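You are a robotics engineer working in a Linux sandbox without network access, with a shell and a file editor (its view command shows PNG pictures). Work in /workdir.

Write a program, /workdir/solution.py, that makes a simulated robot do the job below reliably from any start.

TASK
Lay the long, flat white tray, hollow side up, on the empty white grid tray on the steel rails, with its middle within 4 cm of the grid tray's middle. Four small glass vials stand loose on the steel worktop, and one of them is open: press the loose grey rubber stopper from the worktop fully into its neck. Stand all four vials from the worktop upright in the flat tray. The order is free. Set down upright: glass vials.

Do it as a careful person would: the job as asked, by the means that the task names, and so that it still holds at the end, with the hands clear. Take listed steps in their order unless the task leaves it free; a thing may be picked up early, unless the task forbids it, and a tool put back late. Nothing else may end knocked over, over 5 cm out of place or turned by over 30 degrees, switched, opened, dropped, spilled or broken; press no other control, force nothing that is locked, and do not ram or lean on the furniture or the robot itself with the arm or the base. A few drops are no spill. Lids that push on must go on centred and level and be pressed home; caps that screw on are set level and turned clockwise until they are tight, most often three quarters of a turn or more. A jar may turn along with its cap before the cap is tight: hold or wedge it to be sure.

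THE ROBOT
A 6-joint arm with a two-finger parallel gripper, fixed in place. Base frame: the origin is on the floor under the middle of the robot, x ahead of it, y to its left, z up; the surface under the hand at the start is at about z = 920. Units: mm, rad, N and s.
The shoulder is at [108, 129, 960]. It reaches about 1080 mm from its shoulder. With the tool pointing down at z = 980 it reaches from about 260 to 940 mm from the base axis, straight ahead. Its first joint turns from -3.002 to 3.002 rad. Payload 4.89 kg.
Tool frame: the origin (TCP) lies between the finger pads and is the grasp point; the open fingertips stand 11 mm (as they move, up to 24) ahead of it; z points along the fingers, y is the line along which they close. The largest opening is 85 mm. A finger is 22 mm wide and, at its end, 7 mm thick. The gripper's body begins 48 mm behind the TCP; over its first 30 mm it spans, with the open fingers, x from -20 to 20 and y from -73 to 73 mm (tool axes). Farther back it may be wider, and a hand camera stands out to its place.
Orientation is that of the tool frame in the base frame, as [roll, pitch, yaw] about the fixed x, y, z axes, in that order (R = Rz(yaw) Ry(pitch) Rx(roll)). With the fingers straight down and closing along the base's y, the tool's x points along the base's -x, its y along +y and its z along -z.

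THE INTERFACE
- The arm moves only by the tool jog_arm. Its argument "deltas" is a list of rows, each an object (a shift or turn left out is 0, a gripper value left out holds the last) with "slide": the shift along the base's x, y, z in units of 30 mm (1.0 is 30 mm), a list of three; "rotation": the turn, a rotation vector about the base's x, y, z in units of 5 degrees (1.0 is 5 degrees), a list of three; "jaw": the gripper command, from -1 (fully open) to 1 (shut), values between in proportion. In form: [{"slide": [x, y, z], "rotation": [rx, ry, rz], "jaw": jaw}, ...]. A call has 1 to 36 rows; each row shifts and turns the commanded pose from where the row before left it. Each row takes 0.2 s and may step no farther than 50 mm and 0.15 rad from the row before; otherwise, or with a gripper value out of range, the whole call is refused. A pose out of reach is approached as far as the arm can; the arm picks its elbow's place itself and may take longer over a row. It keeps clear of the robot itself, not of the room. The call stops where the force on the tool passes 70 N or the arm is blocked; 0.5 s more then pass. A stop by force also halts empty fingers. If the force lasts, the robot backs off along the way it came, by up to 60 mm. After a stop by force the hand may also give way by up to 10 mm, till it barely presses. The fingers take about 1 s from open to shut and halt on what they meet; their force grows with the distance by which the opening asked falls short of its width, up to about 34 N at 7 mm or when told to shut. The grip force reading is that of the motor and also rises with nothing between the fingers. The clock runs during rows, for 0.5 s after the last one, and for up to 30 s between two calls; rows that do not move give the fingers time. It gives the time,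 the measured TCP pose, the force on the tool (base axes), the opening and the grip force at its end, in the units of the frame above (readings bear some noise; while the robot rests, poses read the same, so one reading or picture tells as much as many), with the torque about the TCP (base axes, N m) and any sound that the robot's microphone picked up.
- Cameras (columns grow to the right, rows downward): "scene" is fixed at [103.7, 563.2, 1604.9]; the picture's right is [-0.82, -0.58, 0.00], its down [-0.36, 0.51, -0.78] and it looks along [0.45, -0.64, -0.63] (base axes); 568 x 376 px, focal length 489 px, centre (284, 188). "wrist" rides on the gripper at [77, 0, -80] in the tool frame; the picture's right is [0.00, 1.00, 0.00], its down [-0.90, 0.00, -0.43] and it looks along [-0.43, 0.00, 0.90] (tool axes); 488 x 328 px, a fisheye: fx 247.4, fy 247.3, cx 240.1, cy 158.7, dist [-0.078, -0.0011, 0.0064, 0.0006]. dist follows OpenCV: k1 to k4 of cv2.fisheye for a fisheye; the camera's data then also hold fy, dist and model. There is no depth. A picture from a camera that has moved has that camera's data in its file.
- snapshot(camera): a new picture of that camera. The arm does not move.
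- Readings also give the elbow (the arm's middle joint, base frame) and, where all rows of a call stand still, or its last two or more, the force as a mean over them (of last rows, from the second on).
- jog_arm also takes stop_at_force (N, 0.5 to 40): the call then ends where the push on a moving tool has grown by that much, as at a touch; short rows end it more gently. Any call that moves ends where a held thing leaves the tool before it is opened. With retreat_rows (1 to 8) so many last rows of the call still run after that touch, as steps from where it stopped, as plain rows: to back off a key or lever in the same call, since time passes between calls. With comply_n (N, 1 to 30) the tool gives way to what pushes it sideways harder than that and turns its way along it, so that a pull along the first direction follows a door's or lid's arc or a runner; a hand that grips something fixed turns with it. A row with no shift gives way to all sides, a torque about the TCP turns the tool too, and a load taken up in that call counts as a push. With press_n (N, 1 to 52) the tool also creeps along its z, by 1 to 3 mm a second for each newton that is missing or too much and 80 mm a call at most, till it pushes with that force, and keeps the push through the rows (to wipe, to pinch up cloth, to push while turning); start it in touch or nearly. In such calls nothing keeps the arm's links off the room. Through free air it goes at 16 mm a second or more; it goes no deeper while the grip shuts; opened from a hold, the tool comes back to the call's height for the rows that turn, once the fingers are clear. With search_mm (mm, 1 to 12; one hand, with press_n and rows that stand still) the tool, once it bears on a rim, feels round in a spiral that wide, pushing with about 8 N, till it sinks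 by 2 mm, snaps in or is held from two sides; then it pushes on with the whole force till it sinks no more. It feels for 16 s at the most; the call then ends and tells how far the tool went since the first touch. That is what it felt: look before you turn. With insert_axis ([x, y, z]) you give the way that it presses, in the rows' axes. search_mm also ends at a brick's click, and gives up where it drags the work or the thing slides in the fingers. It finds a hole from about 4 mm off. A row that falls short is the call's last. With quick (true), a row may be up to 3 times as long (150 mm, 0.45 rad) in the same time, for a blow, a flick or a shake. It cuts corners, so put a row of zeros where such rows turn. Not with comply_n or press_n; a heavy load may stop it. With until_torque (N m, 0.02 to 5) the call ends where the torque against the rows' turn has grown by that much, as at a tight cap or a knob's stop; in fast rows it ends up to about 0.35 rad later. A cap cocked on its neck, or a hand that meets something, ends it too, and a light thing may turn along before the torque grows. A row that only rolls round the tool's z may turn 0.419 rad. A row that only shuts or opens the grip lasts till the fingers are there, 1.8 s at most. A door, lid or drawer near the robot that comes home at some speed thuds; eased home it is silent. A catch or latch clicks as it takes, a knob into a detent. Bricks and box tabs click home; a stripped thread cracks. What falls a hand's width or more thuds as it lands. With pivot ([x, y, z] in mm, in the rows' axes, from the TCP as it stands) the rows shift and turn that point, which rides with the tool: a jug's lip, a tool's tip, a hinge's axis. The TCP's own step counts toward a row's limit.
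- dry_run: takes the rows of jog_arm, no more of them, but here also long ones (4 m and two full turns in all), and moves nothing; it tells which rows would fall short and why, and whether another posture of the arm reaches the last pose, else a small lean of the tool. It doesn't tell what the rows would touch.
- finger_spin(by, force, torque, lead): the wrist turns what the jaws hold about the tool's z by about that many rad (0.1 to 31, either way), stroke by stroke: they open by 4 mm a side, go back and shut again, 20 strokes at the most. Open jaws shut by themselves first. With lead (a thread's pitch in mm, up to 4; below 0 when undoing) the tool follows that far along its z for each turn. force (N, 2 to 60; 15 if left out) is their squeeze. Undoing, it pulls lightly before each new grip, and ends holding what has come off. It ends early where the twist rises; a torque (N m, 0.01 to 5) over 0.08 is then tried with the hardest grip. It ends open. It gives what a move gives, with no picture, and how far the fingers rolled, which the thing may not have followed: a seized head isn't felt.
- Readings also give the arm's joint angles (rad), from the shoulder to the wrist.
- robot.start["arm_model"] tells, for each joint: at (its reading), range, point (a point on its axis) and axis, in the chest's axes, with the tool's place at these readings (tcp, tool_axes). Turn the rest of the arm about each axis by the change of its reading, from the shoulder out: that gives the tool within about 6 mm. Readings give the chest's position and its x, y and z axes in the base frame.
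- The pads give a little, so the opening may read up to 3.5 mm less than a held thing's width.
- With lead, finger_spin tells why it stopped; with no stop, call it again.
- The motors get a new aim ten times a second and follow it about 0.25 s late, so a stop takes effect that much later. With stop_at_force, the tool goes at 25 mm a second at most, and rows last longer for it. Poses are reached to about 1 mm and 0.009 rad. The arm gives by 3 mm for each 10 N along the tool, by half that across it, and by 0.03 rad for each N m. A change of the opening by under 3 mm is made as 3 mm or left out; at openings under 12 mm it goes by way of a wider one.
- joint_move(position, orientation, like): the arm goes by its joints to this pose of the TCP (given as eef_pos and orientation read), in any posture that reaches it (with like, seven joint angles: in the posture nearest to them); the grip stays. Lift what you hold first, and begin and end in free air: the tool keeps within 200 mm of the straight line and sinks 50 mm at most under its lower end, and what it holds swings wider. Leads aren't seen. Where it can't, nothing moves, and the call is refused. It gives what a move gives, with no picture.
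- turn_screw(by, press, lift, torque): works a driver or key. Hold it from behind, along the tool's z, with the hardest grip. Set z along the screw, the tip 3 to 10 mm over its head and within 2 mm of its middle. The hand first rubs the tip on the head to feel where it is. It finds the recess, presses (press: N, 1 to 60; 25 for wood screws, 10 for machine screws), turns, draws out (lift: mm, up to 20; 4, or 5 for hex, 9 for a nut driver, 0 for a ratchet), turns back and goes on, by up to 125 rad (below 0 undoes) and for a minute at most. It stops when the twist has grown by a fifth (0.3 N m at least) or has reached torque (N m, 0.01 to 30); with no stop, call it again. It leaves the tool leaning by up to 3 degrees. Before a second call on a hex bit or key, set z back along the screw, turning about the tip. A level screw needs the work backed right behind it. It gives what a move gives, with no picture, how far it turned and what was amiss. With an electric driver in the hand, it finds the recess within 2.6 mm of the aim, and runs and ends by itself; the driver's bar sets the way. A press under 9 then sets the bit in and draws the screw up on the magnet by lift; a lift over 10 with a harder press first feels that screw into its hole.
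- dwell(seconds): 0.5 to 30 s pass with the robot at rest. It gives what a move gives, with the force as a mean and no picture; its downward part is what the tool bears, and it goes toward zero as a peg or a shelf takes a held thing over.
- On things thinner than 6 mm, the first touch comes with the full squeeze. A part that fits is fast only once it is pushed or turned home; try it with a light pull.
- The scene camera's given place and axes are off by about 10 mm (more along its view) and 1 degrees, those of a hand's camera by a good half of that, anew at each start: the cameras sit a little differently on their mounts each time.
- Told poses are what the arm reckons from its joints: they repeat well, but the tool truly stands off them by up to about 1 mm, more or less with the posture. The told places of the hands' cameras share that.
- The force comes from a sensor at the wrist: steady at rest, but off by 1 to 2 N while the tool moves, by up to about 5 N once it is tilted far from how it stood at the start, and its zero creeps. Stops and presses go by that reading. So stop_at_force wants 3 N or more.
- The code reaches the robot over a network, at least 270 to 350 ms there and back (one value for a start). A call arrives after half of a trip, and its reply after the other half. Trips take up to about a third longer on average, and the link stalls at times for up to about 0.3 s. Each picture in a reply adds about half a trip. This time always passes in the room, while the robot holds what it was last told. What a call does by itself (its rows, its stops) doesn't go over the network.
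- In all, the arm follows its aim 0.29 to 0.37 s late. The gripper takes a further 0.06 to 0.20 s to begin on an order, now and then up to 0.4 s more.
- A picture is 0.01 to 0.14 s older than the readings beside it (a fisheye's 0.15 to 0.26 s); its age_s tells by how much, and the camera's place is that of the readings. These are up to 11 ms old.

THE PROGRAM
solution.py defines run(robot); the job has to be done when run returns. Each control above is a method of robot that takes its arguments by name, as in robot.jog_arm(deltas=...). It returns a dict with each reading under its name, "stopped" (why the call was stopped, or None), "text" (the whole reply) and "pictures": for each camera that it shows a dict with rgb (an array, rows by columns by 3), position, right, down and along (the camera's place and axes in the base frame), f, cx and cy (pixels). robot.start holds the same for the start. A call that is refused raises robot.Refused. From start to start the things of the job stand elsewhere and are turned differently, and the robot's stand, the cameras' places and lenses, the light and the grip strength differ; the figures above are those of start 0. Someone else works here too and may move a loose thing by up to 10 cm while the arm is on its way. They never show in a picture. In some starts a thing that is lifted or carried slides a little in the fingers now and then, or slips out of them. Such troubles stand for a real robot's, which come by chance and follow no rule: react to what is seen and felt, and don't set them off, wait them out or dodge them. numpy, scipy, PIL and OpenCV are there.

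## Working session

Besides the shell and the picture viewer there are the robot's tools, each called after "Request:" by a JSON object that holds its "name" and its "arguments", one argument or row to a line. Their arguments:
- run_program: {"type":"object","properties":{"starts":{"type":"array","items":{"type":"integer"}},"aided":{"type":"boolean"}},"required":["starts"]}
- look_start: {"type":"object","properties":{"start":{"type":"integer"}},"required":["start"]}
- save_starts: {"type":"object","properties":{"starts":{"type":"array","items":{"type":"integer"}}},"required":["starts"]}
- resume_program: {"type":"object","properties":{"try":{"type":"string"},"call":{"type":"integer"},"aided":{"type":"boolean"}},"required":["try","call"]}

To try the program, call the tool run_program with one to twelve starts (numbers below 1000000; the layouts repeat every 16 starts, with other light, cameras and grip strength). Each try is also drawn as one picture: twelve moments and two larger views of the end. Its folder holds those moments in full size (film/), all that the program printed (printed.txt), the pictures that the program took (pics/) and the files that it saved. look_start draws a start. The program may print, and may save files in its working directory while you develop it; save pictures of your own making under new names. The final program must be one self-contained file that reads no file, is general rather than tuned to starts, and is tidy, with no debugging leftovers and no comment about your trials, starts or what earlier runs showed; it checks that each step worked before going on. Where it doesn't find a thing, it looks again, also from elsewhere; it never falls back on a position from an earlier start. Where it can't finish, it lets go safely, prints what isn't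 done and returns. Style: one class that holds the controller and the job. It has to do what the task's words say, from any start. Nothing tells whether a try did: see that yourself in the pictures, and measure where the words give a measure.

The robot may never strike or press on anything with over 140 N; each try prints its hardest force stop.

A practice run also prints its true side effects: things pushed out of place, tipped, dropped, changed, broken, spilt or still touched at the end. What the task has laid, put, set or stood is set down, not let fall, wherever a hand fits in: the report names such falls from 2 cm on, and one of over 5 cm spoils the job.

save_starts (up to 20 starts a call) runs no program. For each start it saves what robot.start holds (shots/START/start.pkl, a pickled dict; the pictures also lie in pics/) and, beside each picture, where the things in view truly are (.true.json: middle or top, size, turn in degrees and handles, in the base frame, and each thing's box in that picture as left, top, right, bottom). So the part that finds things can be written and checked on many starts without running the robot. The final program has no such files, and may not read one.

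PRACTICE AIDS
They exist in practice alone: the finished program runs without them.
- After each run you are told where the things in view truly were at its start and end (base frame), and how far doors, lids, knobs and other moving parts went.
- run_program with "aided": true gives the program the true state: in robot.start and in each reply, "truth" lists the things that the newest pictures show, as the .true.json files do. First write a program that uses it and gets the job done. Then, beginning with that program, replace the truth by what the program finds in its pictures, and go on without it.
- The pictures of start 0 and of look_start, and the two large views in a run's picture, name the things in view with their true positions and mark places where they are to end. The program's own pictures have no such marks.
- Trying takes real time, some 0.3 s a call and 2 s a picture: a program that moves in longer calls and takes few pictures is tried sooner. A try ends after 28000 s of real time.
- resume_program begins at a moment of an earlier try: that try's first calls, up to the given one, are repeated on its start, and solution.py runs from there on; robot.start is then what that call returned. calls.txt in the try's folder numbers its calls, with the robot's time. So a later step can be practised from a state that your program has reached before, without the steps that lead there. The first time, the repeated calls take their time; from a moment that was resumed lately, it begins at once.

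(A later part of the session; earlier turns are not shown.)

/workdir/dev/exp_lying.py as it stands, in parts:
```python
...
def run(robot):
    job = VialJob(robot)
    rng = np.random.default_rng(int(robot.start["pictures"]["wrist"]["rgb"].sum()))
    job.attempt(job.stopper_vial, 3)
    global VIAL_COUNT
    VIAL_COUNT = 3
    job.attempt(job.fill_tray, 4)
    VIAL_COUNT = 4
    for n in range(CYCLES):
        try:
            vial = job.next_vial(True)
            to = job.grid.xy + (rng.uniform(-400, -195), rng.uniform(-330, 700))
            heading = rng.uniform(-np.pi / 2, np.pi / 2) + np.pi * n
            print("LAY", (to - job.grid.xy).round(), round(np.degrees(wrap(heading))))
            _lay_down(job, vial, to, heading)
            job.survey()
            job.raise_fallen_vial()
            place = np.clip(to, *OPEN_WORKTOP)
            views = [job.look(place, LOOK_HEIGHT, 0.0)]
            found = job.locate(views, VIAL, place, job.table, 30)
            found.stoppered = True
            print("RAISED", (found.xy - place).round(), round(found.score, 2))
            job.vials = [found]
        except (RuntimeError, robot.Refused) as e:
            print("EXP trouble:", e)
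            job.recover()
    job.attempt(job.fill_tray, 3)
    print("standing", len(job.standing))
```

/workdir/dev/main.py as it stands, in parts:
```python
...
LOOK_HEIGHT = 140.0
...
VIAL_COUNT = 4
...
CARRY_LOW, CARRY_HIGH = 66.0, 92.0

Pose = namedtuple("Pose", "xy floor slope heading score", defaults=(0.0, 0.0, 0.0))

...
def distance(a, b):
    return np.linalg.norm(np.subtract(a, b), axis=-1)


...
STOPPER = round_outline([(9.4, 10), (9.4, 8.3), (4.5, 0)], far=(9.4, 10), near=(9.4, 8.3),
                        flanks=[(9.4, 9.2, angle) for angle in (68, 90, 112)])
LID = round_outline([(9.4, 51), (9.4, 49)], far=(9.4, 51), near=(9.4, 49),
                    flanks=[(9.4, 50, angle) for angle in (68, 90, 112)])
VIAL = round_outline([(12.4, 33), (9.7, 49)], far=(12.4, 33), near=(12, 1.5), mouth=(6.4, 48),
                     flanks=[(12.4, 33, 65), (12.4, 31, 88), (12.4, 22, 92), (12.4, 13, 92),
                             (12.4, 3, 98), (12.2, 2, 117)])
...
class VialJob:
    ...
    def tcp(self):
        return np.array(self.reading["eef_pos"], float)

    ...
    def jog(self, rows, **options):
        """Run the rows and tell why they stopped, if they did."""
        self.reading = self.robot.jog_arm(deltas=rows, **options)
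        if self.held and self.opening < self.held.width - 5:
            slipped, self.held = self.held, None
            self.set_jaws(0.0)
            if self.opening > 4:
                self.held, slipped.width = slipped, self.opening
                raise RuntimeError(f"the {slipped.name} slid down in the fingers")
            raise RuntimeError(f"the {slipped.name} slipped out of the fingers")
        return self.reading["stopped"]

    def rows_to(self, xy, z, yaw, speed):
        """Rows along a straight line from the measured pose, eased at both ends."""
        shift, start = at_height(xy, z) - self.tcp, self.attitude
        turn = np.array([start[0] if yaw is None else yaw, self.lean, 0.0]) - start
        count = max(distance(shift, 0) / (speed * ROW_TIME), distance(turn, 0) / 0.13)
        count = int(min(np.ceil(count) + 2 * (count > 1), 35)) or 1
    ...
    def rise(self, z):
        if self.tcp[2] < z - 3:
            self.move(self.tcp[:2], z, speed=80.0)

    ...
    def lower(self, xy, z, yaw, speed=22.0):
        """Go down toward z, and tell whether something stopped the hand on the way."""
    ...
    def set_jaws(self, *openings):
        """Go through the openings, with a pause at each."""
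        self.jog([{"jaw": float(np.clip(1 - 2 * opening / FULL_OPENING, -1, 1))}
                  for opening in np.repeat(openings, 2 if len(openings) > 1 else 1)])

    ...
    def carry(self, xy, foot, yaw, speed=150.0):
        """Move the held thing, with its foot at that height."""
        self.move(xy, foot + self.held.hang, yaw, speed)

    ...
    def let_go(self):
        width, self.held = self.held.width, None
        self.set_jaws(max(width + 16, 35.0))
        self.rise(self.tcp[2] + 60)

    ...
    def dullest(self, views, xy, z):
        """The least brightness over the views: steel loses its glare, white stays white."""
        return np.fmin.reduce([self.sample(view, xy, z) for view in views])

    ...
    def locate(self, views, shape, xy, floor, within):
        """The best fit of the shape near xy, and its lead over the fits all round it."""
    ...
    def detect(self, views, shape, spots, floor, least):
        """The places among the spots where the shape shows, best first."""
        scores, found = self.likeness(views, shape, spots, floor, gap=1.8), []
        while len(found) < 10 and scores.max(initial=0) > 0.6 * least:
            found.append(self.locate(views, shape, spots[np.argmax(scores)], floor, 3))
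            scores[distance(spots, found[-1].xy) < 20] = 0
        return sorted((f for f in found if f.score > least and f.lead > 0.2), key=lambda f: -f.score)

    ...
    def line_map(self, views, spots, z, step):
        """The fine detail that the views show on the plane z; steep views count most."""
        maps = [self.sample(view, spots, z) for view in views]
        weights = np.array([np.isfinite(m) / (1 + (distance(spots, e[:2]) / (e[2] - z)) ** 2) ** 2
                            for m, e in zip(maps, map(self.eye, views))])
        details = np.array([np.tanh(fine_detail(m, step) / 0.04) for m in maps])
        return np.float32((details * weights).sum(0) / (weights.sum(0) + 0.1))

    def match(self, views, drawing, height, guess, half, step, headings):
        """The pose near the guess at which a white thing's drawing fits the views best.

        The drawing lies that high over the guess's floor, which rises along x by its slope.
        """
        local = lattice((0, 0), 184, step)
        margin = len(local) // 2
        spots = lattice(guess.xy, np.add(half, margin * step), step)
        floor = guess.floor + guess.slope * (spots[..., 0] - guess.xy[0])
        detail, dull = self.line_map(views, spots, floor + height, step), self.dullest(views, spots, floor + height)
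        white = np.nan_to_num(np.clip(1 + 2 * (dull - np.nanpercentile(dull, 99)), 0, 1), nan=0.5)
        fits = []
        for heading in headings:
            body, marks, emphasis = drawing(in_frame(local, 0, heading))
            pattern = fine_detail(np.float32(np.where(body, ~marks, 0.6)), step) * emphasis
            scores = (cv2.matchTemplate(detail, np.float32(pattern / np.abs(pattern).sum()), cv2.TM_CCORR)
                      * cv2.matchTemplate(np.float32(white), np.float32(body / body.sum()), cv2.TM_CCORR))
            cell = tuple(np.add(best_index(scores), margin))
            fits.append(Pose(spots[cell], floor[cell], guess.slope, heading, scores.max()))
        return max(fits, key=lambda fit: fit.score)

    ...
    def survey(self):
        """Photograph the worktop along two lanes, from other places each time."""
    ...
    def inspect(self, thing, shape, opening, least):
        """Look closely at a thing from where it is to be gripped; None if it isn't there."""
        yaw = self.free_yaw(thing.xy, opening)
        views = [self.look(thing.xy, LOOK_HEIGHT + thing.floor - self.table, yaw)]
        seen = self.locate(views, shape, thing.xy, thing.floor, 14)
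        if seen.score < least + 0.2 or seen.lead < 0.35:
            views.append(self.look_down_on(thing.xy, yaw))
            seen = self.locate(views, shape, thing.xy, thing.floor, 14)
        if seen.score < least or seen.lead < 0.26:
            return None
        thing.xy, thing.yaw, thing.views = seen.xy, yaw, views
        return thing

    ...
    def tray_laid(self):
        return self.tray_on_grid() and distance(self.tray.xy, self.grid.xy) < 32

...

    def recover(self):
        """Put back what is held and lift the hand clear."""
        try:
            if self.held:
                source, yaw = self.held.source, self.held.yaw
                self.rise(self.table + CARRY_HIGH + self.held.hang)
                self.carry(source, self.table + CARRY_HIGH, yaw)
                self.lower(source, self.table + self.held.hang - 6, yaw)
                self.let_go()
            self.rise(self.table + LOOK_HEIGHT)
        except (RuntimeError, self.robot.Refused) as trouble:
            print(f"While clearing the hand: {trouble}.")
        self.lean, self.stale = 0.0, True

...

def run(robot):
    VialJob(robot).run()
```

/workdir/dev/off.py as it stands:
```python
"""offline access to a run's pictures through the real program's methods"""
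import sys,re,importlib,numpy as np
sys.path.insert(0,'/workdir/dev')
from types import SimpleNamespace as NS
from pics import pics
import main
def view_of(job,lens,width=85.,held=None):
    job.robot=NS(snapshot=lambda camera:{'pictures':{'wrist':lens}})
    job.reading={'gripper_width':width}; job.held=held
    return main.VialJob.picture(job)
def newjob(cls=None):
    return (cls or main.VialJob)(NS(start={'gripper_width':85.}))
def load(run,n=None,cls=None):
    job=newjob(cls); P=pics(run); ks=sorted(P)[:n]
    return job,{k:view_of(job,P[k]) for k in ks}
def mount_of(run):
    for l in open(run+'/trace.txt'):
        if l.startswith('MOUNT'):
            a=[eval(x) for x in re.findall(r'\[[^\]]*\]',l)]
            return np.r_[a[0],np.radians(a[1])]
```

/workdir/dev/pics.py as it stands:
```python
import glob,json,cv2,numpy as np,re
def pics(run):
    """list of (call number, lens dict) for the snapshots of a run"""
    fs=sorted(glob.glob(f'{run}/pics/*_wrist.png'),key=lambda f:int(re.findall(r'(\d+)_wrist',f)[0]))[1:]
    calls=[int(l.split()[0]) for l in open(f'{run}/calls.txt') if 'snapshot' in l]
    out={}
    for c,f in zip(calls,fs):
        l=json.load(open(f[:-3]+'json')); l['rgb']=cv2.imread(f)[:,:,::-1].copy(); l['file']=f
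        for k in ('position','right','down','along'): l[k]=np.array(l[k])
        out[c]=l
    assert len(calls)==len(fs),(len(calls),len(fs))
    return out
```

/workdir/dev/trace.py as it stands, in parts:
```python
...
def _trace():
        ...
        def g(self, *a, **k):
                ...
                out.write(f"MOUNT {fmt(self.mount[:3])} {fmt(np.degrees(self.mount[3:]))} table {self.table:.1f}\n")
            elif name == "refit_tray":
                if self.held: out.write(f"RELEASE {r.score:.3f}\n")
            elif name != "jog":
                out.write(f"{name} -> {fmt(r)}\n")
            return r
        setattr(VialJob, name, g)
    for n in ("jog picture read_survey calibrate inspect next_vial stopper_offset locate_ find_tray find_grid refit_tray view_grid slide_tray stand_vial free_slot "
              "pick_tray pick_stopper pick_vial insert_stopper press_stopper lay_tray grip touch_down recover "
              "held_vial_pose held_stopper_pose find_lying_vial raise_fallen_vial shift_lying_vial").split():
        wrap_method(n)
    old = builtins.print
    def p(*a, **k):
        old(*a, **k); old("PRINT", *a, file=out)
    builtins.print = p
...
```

```bash
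cd /workdir; awk '/PRINT LAY/{n++} n==2' runs/028_start54/trace.txt | awk '/SURVEY/{p=1} p' | sed -n '1,/RAISED/p' | cut -c1-190; grep -h find_lying runs/028_*/trace.txt
```

```text
SURVEY vials [] stoppers [{xy=[508.55, -261.4] floor=920.00 score=0.61 lead=0.34}] tray {xy=[907.0, -124.0] floor=948.00 slope=0.00 heading=0.00 score=0.29} grid {xy=[916.0, -124.0] floor=94
find_lying_vial -> {xy=[520.0, -242.0] floor=920.00 slope=0.00 heading=-2.12 score=0.65}
  #335 t808 [520.2, -241.2, 1060.7] att[-46.0, -0.0, -0.0] F[0.8, 0.5, 0.2] M[-0.06, 0.13, -0.06] w85.1 g0.0   
  #336 picture
  #337 t813 [520.2, -242.8, 1059.5] att[46.0, 0.0, -0.0] F[1.0, 1.2, -0.2] M[-0.19, 0.16, -0.04] w85.1 g0.1   
  #338 picture
find_lying_vial -> {xy=[520.5, -241.0] floor=920.00 slope=0.00 heading=-2.15 score=0.67}
  #339 t815 [520.3, -242.7, 1059.5] att[46.0, 0.0, -0.0] F[0.9, 1.4, -0.2] M[-0.21, 0.15, -0.04] w45.2 g0.0   
  #340 t818 [523.5, -236.3, 984.9] att[57.0, 0.0, 0.0] F[1.1, 0.5, 0.2] M[-0.08, 0.18, -0.03] w45.2 g0.0   
  #341 t819 [523.4, -236.4, 985.0] att[57.0, 0.0, -0.0] F[0.1, 1.1, 0.1] M[-0.17, 0.04, -0.04] w45.2 g0.0   
  #342 t822 [523.4, -236.5, 947.3] att[57.0, 0.0, -0.0] F[0.6, -0.2, 0.4] M[0.03, 0.11, -0.02] w45.2 g0.1 {'stop_at_force': 4.0}  
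  #343 t826 [523.3, -236.5, 947.4] att[57.0, 0.0, -0.0] F[0.5, 0.0, 0.7] M[-0.01, 0.11, -0.03] w23.9 g30.8   
grip -> None
  #344 t829 [523.3, -237.4, 979.4] att[57.0, 0.0, 0.0] F[0.8, 0.7, 1.1] M[-0.12, 0.13, -0.05] w23.9 g31.1   
  #345 t832 [520.2, -242.1, 979.3] att[0.0, 0.0, 0.0] F[0.7, 0.4, -0.4] M[-0.04, 0.12, -0.04] w23.9 g30.6   
  #346 t836 [519.7, -242.2, 947.2] att[0.0, 0.0, -0.0] F[0.2, -0.5, 0.6] M[0.04, 0.01, -0.03] w23.9 g31.2 {'stop_at_force': 4.0} stopped in row 14: the force on the tool changed by as much a
  #347 t837 [519.7, -242.2, 947.2] att[0.0, 0.0, -0.0] F[0.3, -0.1, 0.5] M[-0.01, 0.01, -0.03] w23.9 g30.7 {'stop_at_force': 4.0} stopped in row 3: the force on the tool changed by as much a
touch_down -> None
  #348 t839 [519.6, -242.2, 947.2] att[0.0, 0.0, -0.0] F[0.1, -0.2, 0.1] M[0.03, 0.04, -0.03] w41.4 g0.0   
  #349 t842 [519.6, -242.2, 1007.0] att[-0.0, 0.0, -0.0] F[0.1, 0.5, -0.6] M[-0.07, 0.03, -0.04] w41.4 g0.1   
shift_lying_vial -> None
  #350 t844 [519.9, -241.9, 1035.0] att[-0.0, 0.0, -0.0] F[0.6, 0.2, -0.5] M[-0.02, 0.09, -0.05] w41.4 g0.1   
  #351 t846 [519.9, -241.9, 1035.0] att[-0.0, 0.0, -0.0] F[0.7, 0.1, -0.3] M[0.0, 0.11, -0.06] w85.1 g0.1   
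  #352 t847 [519.9, -241.9, 1050.6] att[-0.0, 0.0, -0.0] F[0.6, -0.2, -0.4] M[0.02, 0.09, -0.05] w85.1 g0.0   
  #353 t850 [520.6, -242.2, 1059.4] att[-46.0, -0.0, 0.0] F[0.0, 0.1, -0.4] M[-0.02, 0.03, -0.05] w85.1 g0.1   
  #354 picture
  #355 t855 [519.9, -242.2, 1059.7] att[46.0, 0.0, 0.0] F[0.2, 0.4, 0.3] M[-0.07, 0.05, -0.03] w85.1 g0.1   
  #356 picture
find_lying_vial -> {xy=[513.0, -241.5] floor=920.00 slope=0.00 heading=-3.12 score=0.65}
  #357 t858 [519.9, -242.2, 1059.7] att[46.0, 0.0, 0.0] F[0.3, 0.6, -0.1] M[-0.08, 0.07, -0.04] w45.2 g0.1   
  #358 t861 [504.7, -241.7, 984.2] att[2.0, -45.0, 0.0] F[0.4, -0.2, -0.5] M[0.03, -0.01, -0.02] w45.2 g0.0   
  #359 t862 [504.9, -241.0, 985.3] att[1.0, -45.0, 0.0] F[0.1, -0.5, -1.1] M[0.05, -0.1, 0.01] w45.2 g0.1   
  #360 t864 [504.8, -241.1, 985.3] att[2.0, -45.0, -0.0] F[0.0, 0.4, -1.0] M[-0.06, -0.1, -0.09] w45.2 g0.1   
  #361 t865 [505.0, -242.4, 984.4] att[1.0, -45.0, 0.0] F[0.0, -0.6, -0.6] M[0.06, -0.08, 0.01] w45.2 g0.1   
  #362 t867 [505.0, -242.4, 984.5] att[1.0, -45.0, 0.0] F[0.1, -0.2, -0.7] M[0.02, -0.08, -0.02] w45.2 g0.1   
  #363 t868 [505.4, -241.6, 985.5] att[2.0, -45.0, -0.0] F[0.3, 0.2, -1.1] M[-0.02, -0.09, -0.06] w45.2 g0.0   
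  #364 t870 [504.6, -241.7, 984.8] att[1.0, -45.0, 0.0] F[0.5, -0.4, -1.2] M[0.04, -0.08, -0.02] w45.2 g0.1   
  #365 t873 [504.8, -241.9, 948.0] att[1.0, -45.0, 0.0] F[0.2, -0.2, -0.3] M[0.0, -0.02, -0.02] w45.2 g0.0 {'stop_at_force': 4.0}  
  #366 t877 [504.8, -241.9, 948.2] att[1.0, -45.0, 0.0] F[0.1, 0.0, -0.3] M[-0.01, -0.04, -0.02] w22.0 g17.4   
grip -> None
  #367 t880 [504.4, -241.5, 980.1] att[1.0, -45.0, 0.0] F[0.9, 0.4, 0.4] M[-0.04, 0.14, -0.1] w22.0 g17.8   
  #368 t884 [520.5, -241.6, 980.0] att[0.0, 45.0, 0.0] F[-1.1, 1.3, 0.6] M[-0.2, -0.15, 0.07] w22.0 g18.1   
  #369 t887 [520.6, -241.8, 953.5] att[0.0, 45.0, 0.0] F[-0.8, 0.7, 1.7] M[-0.15, -0.22, 0.04] w22.0 g17.7 {'stop_at_force': 4.0} stopped in row 13: the force on the tool changed by as much 
  #370 t889 [520.5, -241.9, 953.2] att[-0.0, 45.0, 0.0] F[-0.5, -0.1, 1.5] M[-0.06, -0.19, -0.05] w22.0 g17.7 {'stop_at_force': 4.0} stopped in row 4: the force on the tool changed by as muc
touch_down -> None
  #371 t891 [520.5, -241.9, 953.4] att[-0.0, 45.0, 0.0] F[-0.6, 0.1, 1.8] M[-0.08, -0.21, -0.01] w41.0 g0.0   
  #372 t893 [520.4, -241.8, 1013.4] att[-0.0, 45.0, -0.0] F[-1.1, 1.7, 0.8] M[-0.25, -0.16, 0.12] w41.0 g0.1   
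shift_lying_vial -> None
raise_fallen_vial -> None
  #373 t896 [520.6, -241.4, 1035.2] att[-0.0, 0.0, -0.0] F[0.5, 0.3, -0.1] M[-0.06, 0.1, -0.03] w41.0 g0.1   
  #374 t898 [520.5, -241.4, 1035.1] att[-0.0, 0.0, -0.0] F[0.9, 0.7, 0.1] M[-0.11, 0.15, -0.04] w85.1 g0.0   
  #375 t900 [520.4, -241.5, 1050.1] att[-0.0, 0.0, -0.0] F[0.5, 0.4, -0.5] M[-0.08, 0.08, -0.03] w85.1 g0.2   
  #376 t901 [523.6, -238.9, 1059.8] att[-0.0, 0.0, -0.0] F[-0.2, 0.8, -0.3] M[-0.12, -0.02, -0.04] w85.1 g0.2   
  #377 picture
    locate n1 w30 d[-19.2, -3.2] s0.75 l0.55
PRINT RAISED [-19.  -3.] 0.75
find_lying_vial -> {xy=[690.5, 342.5] floor=920.00 slope=0.00 heading=-0.79 score=0.68}
find_lying_vial -> {xy=[691.0, 342.5] floor=920.00 slope=0.00 heading=-0.79 score=0.64}
find_lying_vial -> {xy=[586.0, 280.0] floor=920.00 slope=0.00 heading=-0.03 score=0.66}
find_lying_vial -> {xy=[520.0, -242.0] floor=920.00 slope=0.00 heading=-2.12 score=0.65}
find_lying_vial -> {xy=[520.5, -241.0] floor=920.00 slope=0.00 heading=-2.15 score=0.67}
find_lying_vial -> {xy=[513.0, -241.5] floor=920.00 slope=0.00 heading=-3.12 score=0.65}
find_lying_vial -> {xy=[461.0, 12.5] floor=919.80 slope=0.00 heading=0.65 score=0.60}
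find_lying_vial -> {xy=[460.5, 13.0] floor=919.80 slope=0.00 heading=0.65 score=0.62}
find_lying_vial -> {xy=[525.5, 12.5] floor=919.80 slope=0.00 heading=0.00 score=0.62}
find_lying_vial -> {xy=[579.5, 188.0] floor=919.80 slope=0.00 heading=-2.80 score=0.69}
find_lying_vial -> {xy=[580.0, 188.0] floor=919.80 slope=0.00 heading=-2.80 score=0.68}
find_lying_vial -> {xy=[573.5, 186.5] floor=919.80 slope=0.00 heading=-3.14 score=0.63}
```

View /workdir/runs/028_start54/film.png

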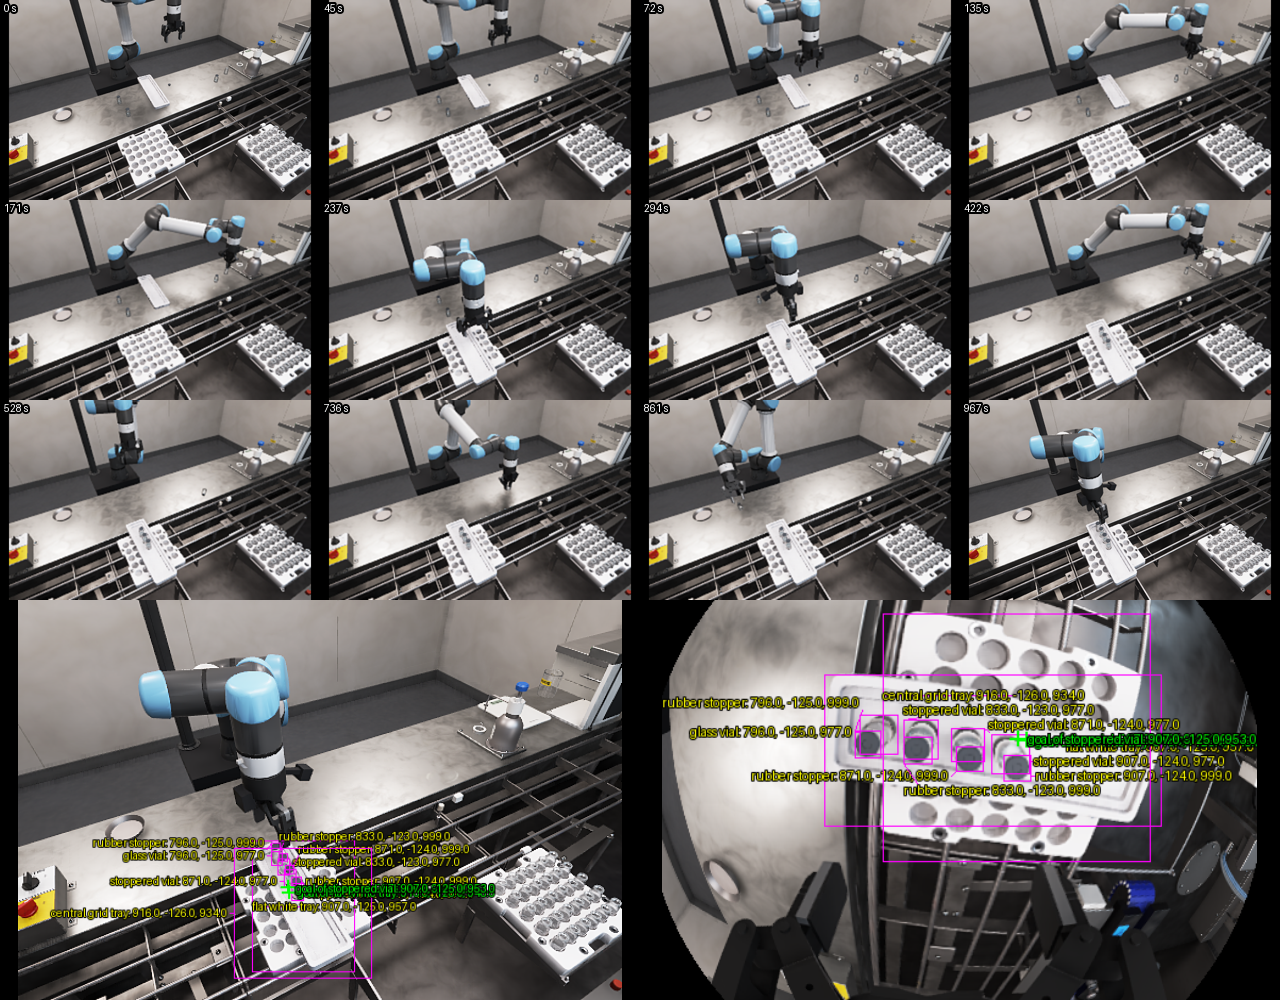

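```bash
cd /workdir; cat > dev/ev_lead.py <<'E'
import sys; sys.path.insert(0,'/workdir/dev')
from off import *
from main import *
import glob
from multiprocessing import Pool
def one(f):
    run=f[:-10]; L=open(f).read().split('\n'); P=pics(run); job=newjob(); job.mount=mount_of(run)
    out=[];pk=[];first=True;w=85
    for l in L:
        m=re.match(r'\s+#\d+ t\d+ .* w([\d.]+) g([\d.]+)',l)
        if m: w=float(m.group(1))
        m=re.match(r'\s+#(\d+) picture',l)
        if m: pk.append((int(m.group(1)),w))
        V=lambda n:[view_of(job,P[k],w,NS() if w<80 else None) for k,w in pk[-n:]]
        m=re.match(r'\s+locate n(\d) w14',l)
        if m: n=int(m.group(1))
        items=lambda s:[(np.array(eval(a)),float(fl),float(b)) for a,fl,b in re.findall(r'xy=(\[[^\]]*\]) floor=([\d.]+) score=([\d.]+)',s)]
        def add(kind,views,shape,its):
            for xy,fl,sc in its:
                r=job.locate(views,shape,xy,fl,2); out.append((kind,round(r.lead,2),round(r.score,2),run[5:],xy.round().tolist()))
        if l.startswith('SURVEY') and first:
            first=False; a,b=l.split(' tray ')[0].split('stoppers'); v=V(12)
            add('survey vial',v,VIAL,items(a)[:4]); add('survey extra',v,VIAL,items(a)[4:]); add('survey stopper',v,STOPPER,items(b)[:1]); add('survey stopper extra',v,STOPPER,items(b)[1:])
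        if l.startswith('inspect') and 'stoppered' not in l and 'None' not in l: add('inspect stopper',V(n),STOPPER,items(l))
        if l.startswith('STANDING'): add('lid',V(3),LID,items(l))
    return out
fs=[f for f in sorted(glob.glob('runs/0[12][0-9]_start*/trace.txt')) if int(f[5:8])>=18 and f[5:8] not in('020','028') and not re.search('021_start(54|58|59)',f) and glob.glob(f[:-9]+'calls.txt')]
R=sum(Pool(2).map(one,fs),[])
for k in sorted({r[0] for r in R}):
    S=sorted((r[1:] for r in R if r[0]==k),reverse='extra' in k); print(k,len(S)); [print('   ',*s) for s in S[:5]]
E
timeout 550 python dev/ev_lead.py
```

```text
inspect stopper 37
    0.35 0.74 018_start46 [470.0, 200.0]
    0.36 0.74 018_start42 [419.0, 150.0]
    0.36 0.74 019_start41 [421.0, 250.0]
    0.36 0.75 018_start45 [420.0, 199.0]
    0.36 0.75 027_start58 [420.0, 150.0]
lid 282
    0.56 0.9 027_start59 [835.0, -178.0]
    0.57 0.9 021_start51 [788.0, -176.0]
    0.57 0.9 027_start185 [836.0, -78.0]
    0.57 0.9 027_start185 [836.0, -78.0]
    0.58 0.89 027_start59 [835.0, -177.0]
survey extra 12
    0.12 0.57 027_start59 [661.0, -228.0]
    0.1 0.5 027_start58 [662.0, -88.0]
    0.08 0.5 027_start59 [661.0, -253.0]
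    0.08 0.48 027_start58 [661.0, -221.0]
    0.08 0.46 018_start45 [662.0, -64.0]
survey stopper 37
    0.53 0.85 027_start173 [419.0, 200.0]
    0.56 0.85 027_start185 [420.0, 250.0]
    0.57 0.84 021_start60 [470.0, 200.0]
    0.57 0.85 027_start58 [420.0, 150.0]
    0.57 0.86 018_start43 [419.0, 150.0]
survey vial 146
    0.35 0.56 018_start28 [600.0, -497.0]
    0.39 0.58 019_start44 [481.0, -507.0]
    0.4 0.62 027_start140 [600.0, -496.0]
    0.41 0.56 018_start28 [479.0, -507.0]
    0.41 0.59 027_start188 [600.0, -498.0]
```

```bash
cd /workdir; cat > /tmp/ed.py <<'E'
p='dev/main.py'; s=open(p).read()
def rep(a,b,n=1):
    global s
    assert s.count(a)==n,(a,s.count(a)); s=s.replace(a,b)
rep("f.lead > 0.2)","f.lead > LEAST_LEAD)")
rep("seen.lead < 0.35:","seen.lead < LEAST_LEAD + 0.1:")
rep("seen.lead < 0.26:","seen.lead < LEAST_LEAD:")
rep('''Pose = namedtuple(''','''# By how much a round thing must fit better at its place than beside it; a mere edge doesn't.
LEAST_LEAD = 0.22

Pose = namedtuple(''')
rep('''        detail, dull = self.line_map(views, spots, floor + height, step), self.dullest(views, spots, floor + height)
''','''        detail = self.line_map(views, spots, floor + height, step)
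        dull = self.dullest(views, spots, floor + height)
''')
rep('''        """Run the rows and tell why they stopped, if they did."""
        self.reading = self.robot.jog_arm(deltas=rows, **options)
        if self.held and self.opening < self.held.width - 5:
            slipped, self.held = self.held, None
            self.set_jaws(0.0)
            if self.opening > 4:
                self.held, slipped.width = slipped, self.opening
                raise RuntimeError(f"the {slipped.name} slid down in the fingers")
            raise RuntimeError(f"the {slipped.name} slipped out of the fingers")
        return self.reading["stopped"]
''','''        """Run the rows and tell why they stopped, if they did."""
        self.reading = self.robot.jog_arm(deltas=rows, **options)
        self.check_hold()
        return self.reading["stopped"]

    def check_hold(self):
        """If the fingers have closed in, shut them: the thing may still hang by a thinner part."""
        thing = self.held
        if thing and self.opening < thing.width - 5:
            self.held = None
            self.set_jaws(0.0)
            if self.opening < 4:
                raise RuntimeError(f"the {thing.name} slipped out of the fingers")
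            self.held, thing.width = thing, self.opening
            raise RuntimeError(f"the {thing.name} slid down in the fingers")
''')
a=s.index("    def recover(self)"); b=s.index("def run(robot)")
s=s[:a]+'''    def clear_hand(self):
        """Put back what is held and lift the hand clear."""
        if self.held:
            source, yaw = self.held.source, self.held.yaw
            if distance(source, self.tcp[:2]) > 10:
                self.rise(self.table + CARRY_HIGH + self.held.hang)
                self.carry(source, self.table + CARRY_HIGH, yaw)
            self.lower(source, self.table + self.held.hang - 6, yaw)
            self.let_go()
        self.rise(self.table + LOOK_HEIGHT - 10)
        self.lean = 0.0

    def attempt(self, step, tries):
        """Try a step, each time with a clear hand and, after trouble, with a new survey."""
        for _ in range(tries):
            try:
                self.clear_hand()
                step()
                return True
            except (RuntimeError, self.robot.Refused) as trouble:
                print(f"Trouble: {trouble}.")
                self.stale = True
        return False

    def run(self):
        undone = []
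        if not self.attempt(self.stopper_vial, 5):
            undone.append("the stopper isn't in the open vial")
        self.attempt(self.fill_tray, 10)
        if not self.tray_laid():
            undone.append("the flat tray isn't in the middle of the grid tray")
        if len(self.standing) < VIAL_COUNT:
            undone.append("not all vials stand in the flat tray")
        if not self.attempt(self.clear_hand, 3):
            undone.append("the hand isn't clear")
        print("Not done: " + "; ".join(undone) + "." if undone else "Done.")


'''+s[b:]
open(p,'w').write(s)
E
python /tmp/ed.py; sed -i 's/touch_down recover /touch_down clear_hand /' dev/trace.py; sed -i 's/job.recover()/job.attempt(job.clear_hand, 2); job.stale = True/' dev/exp_lying.py
cat dev/main.py dev/trace.py > solution.py; python -c "import solution"; awk 'length>112{print FILENAME": "FNR": "length}' dev/main.py
```

```text
dev/main.py: 408: 118
dev/main.py: 484: 116
```

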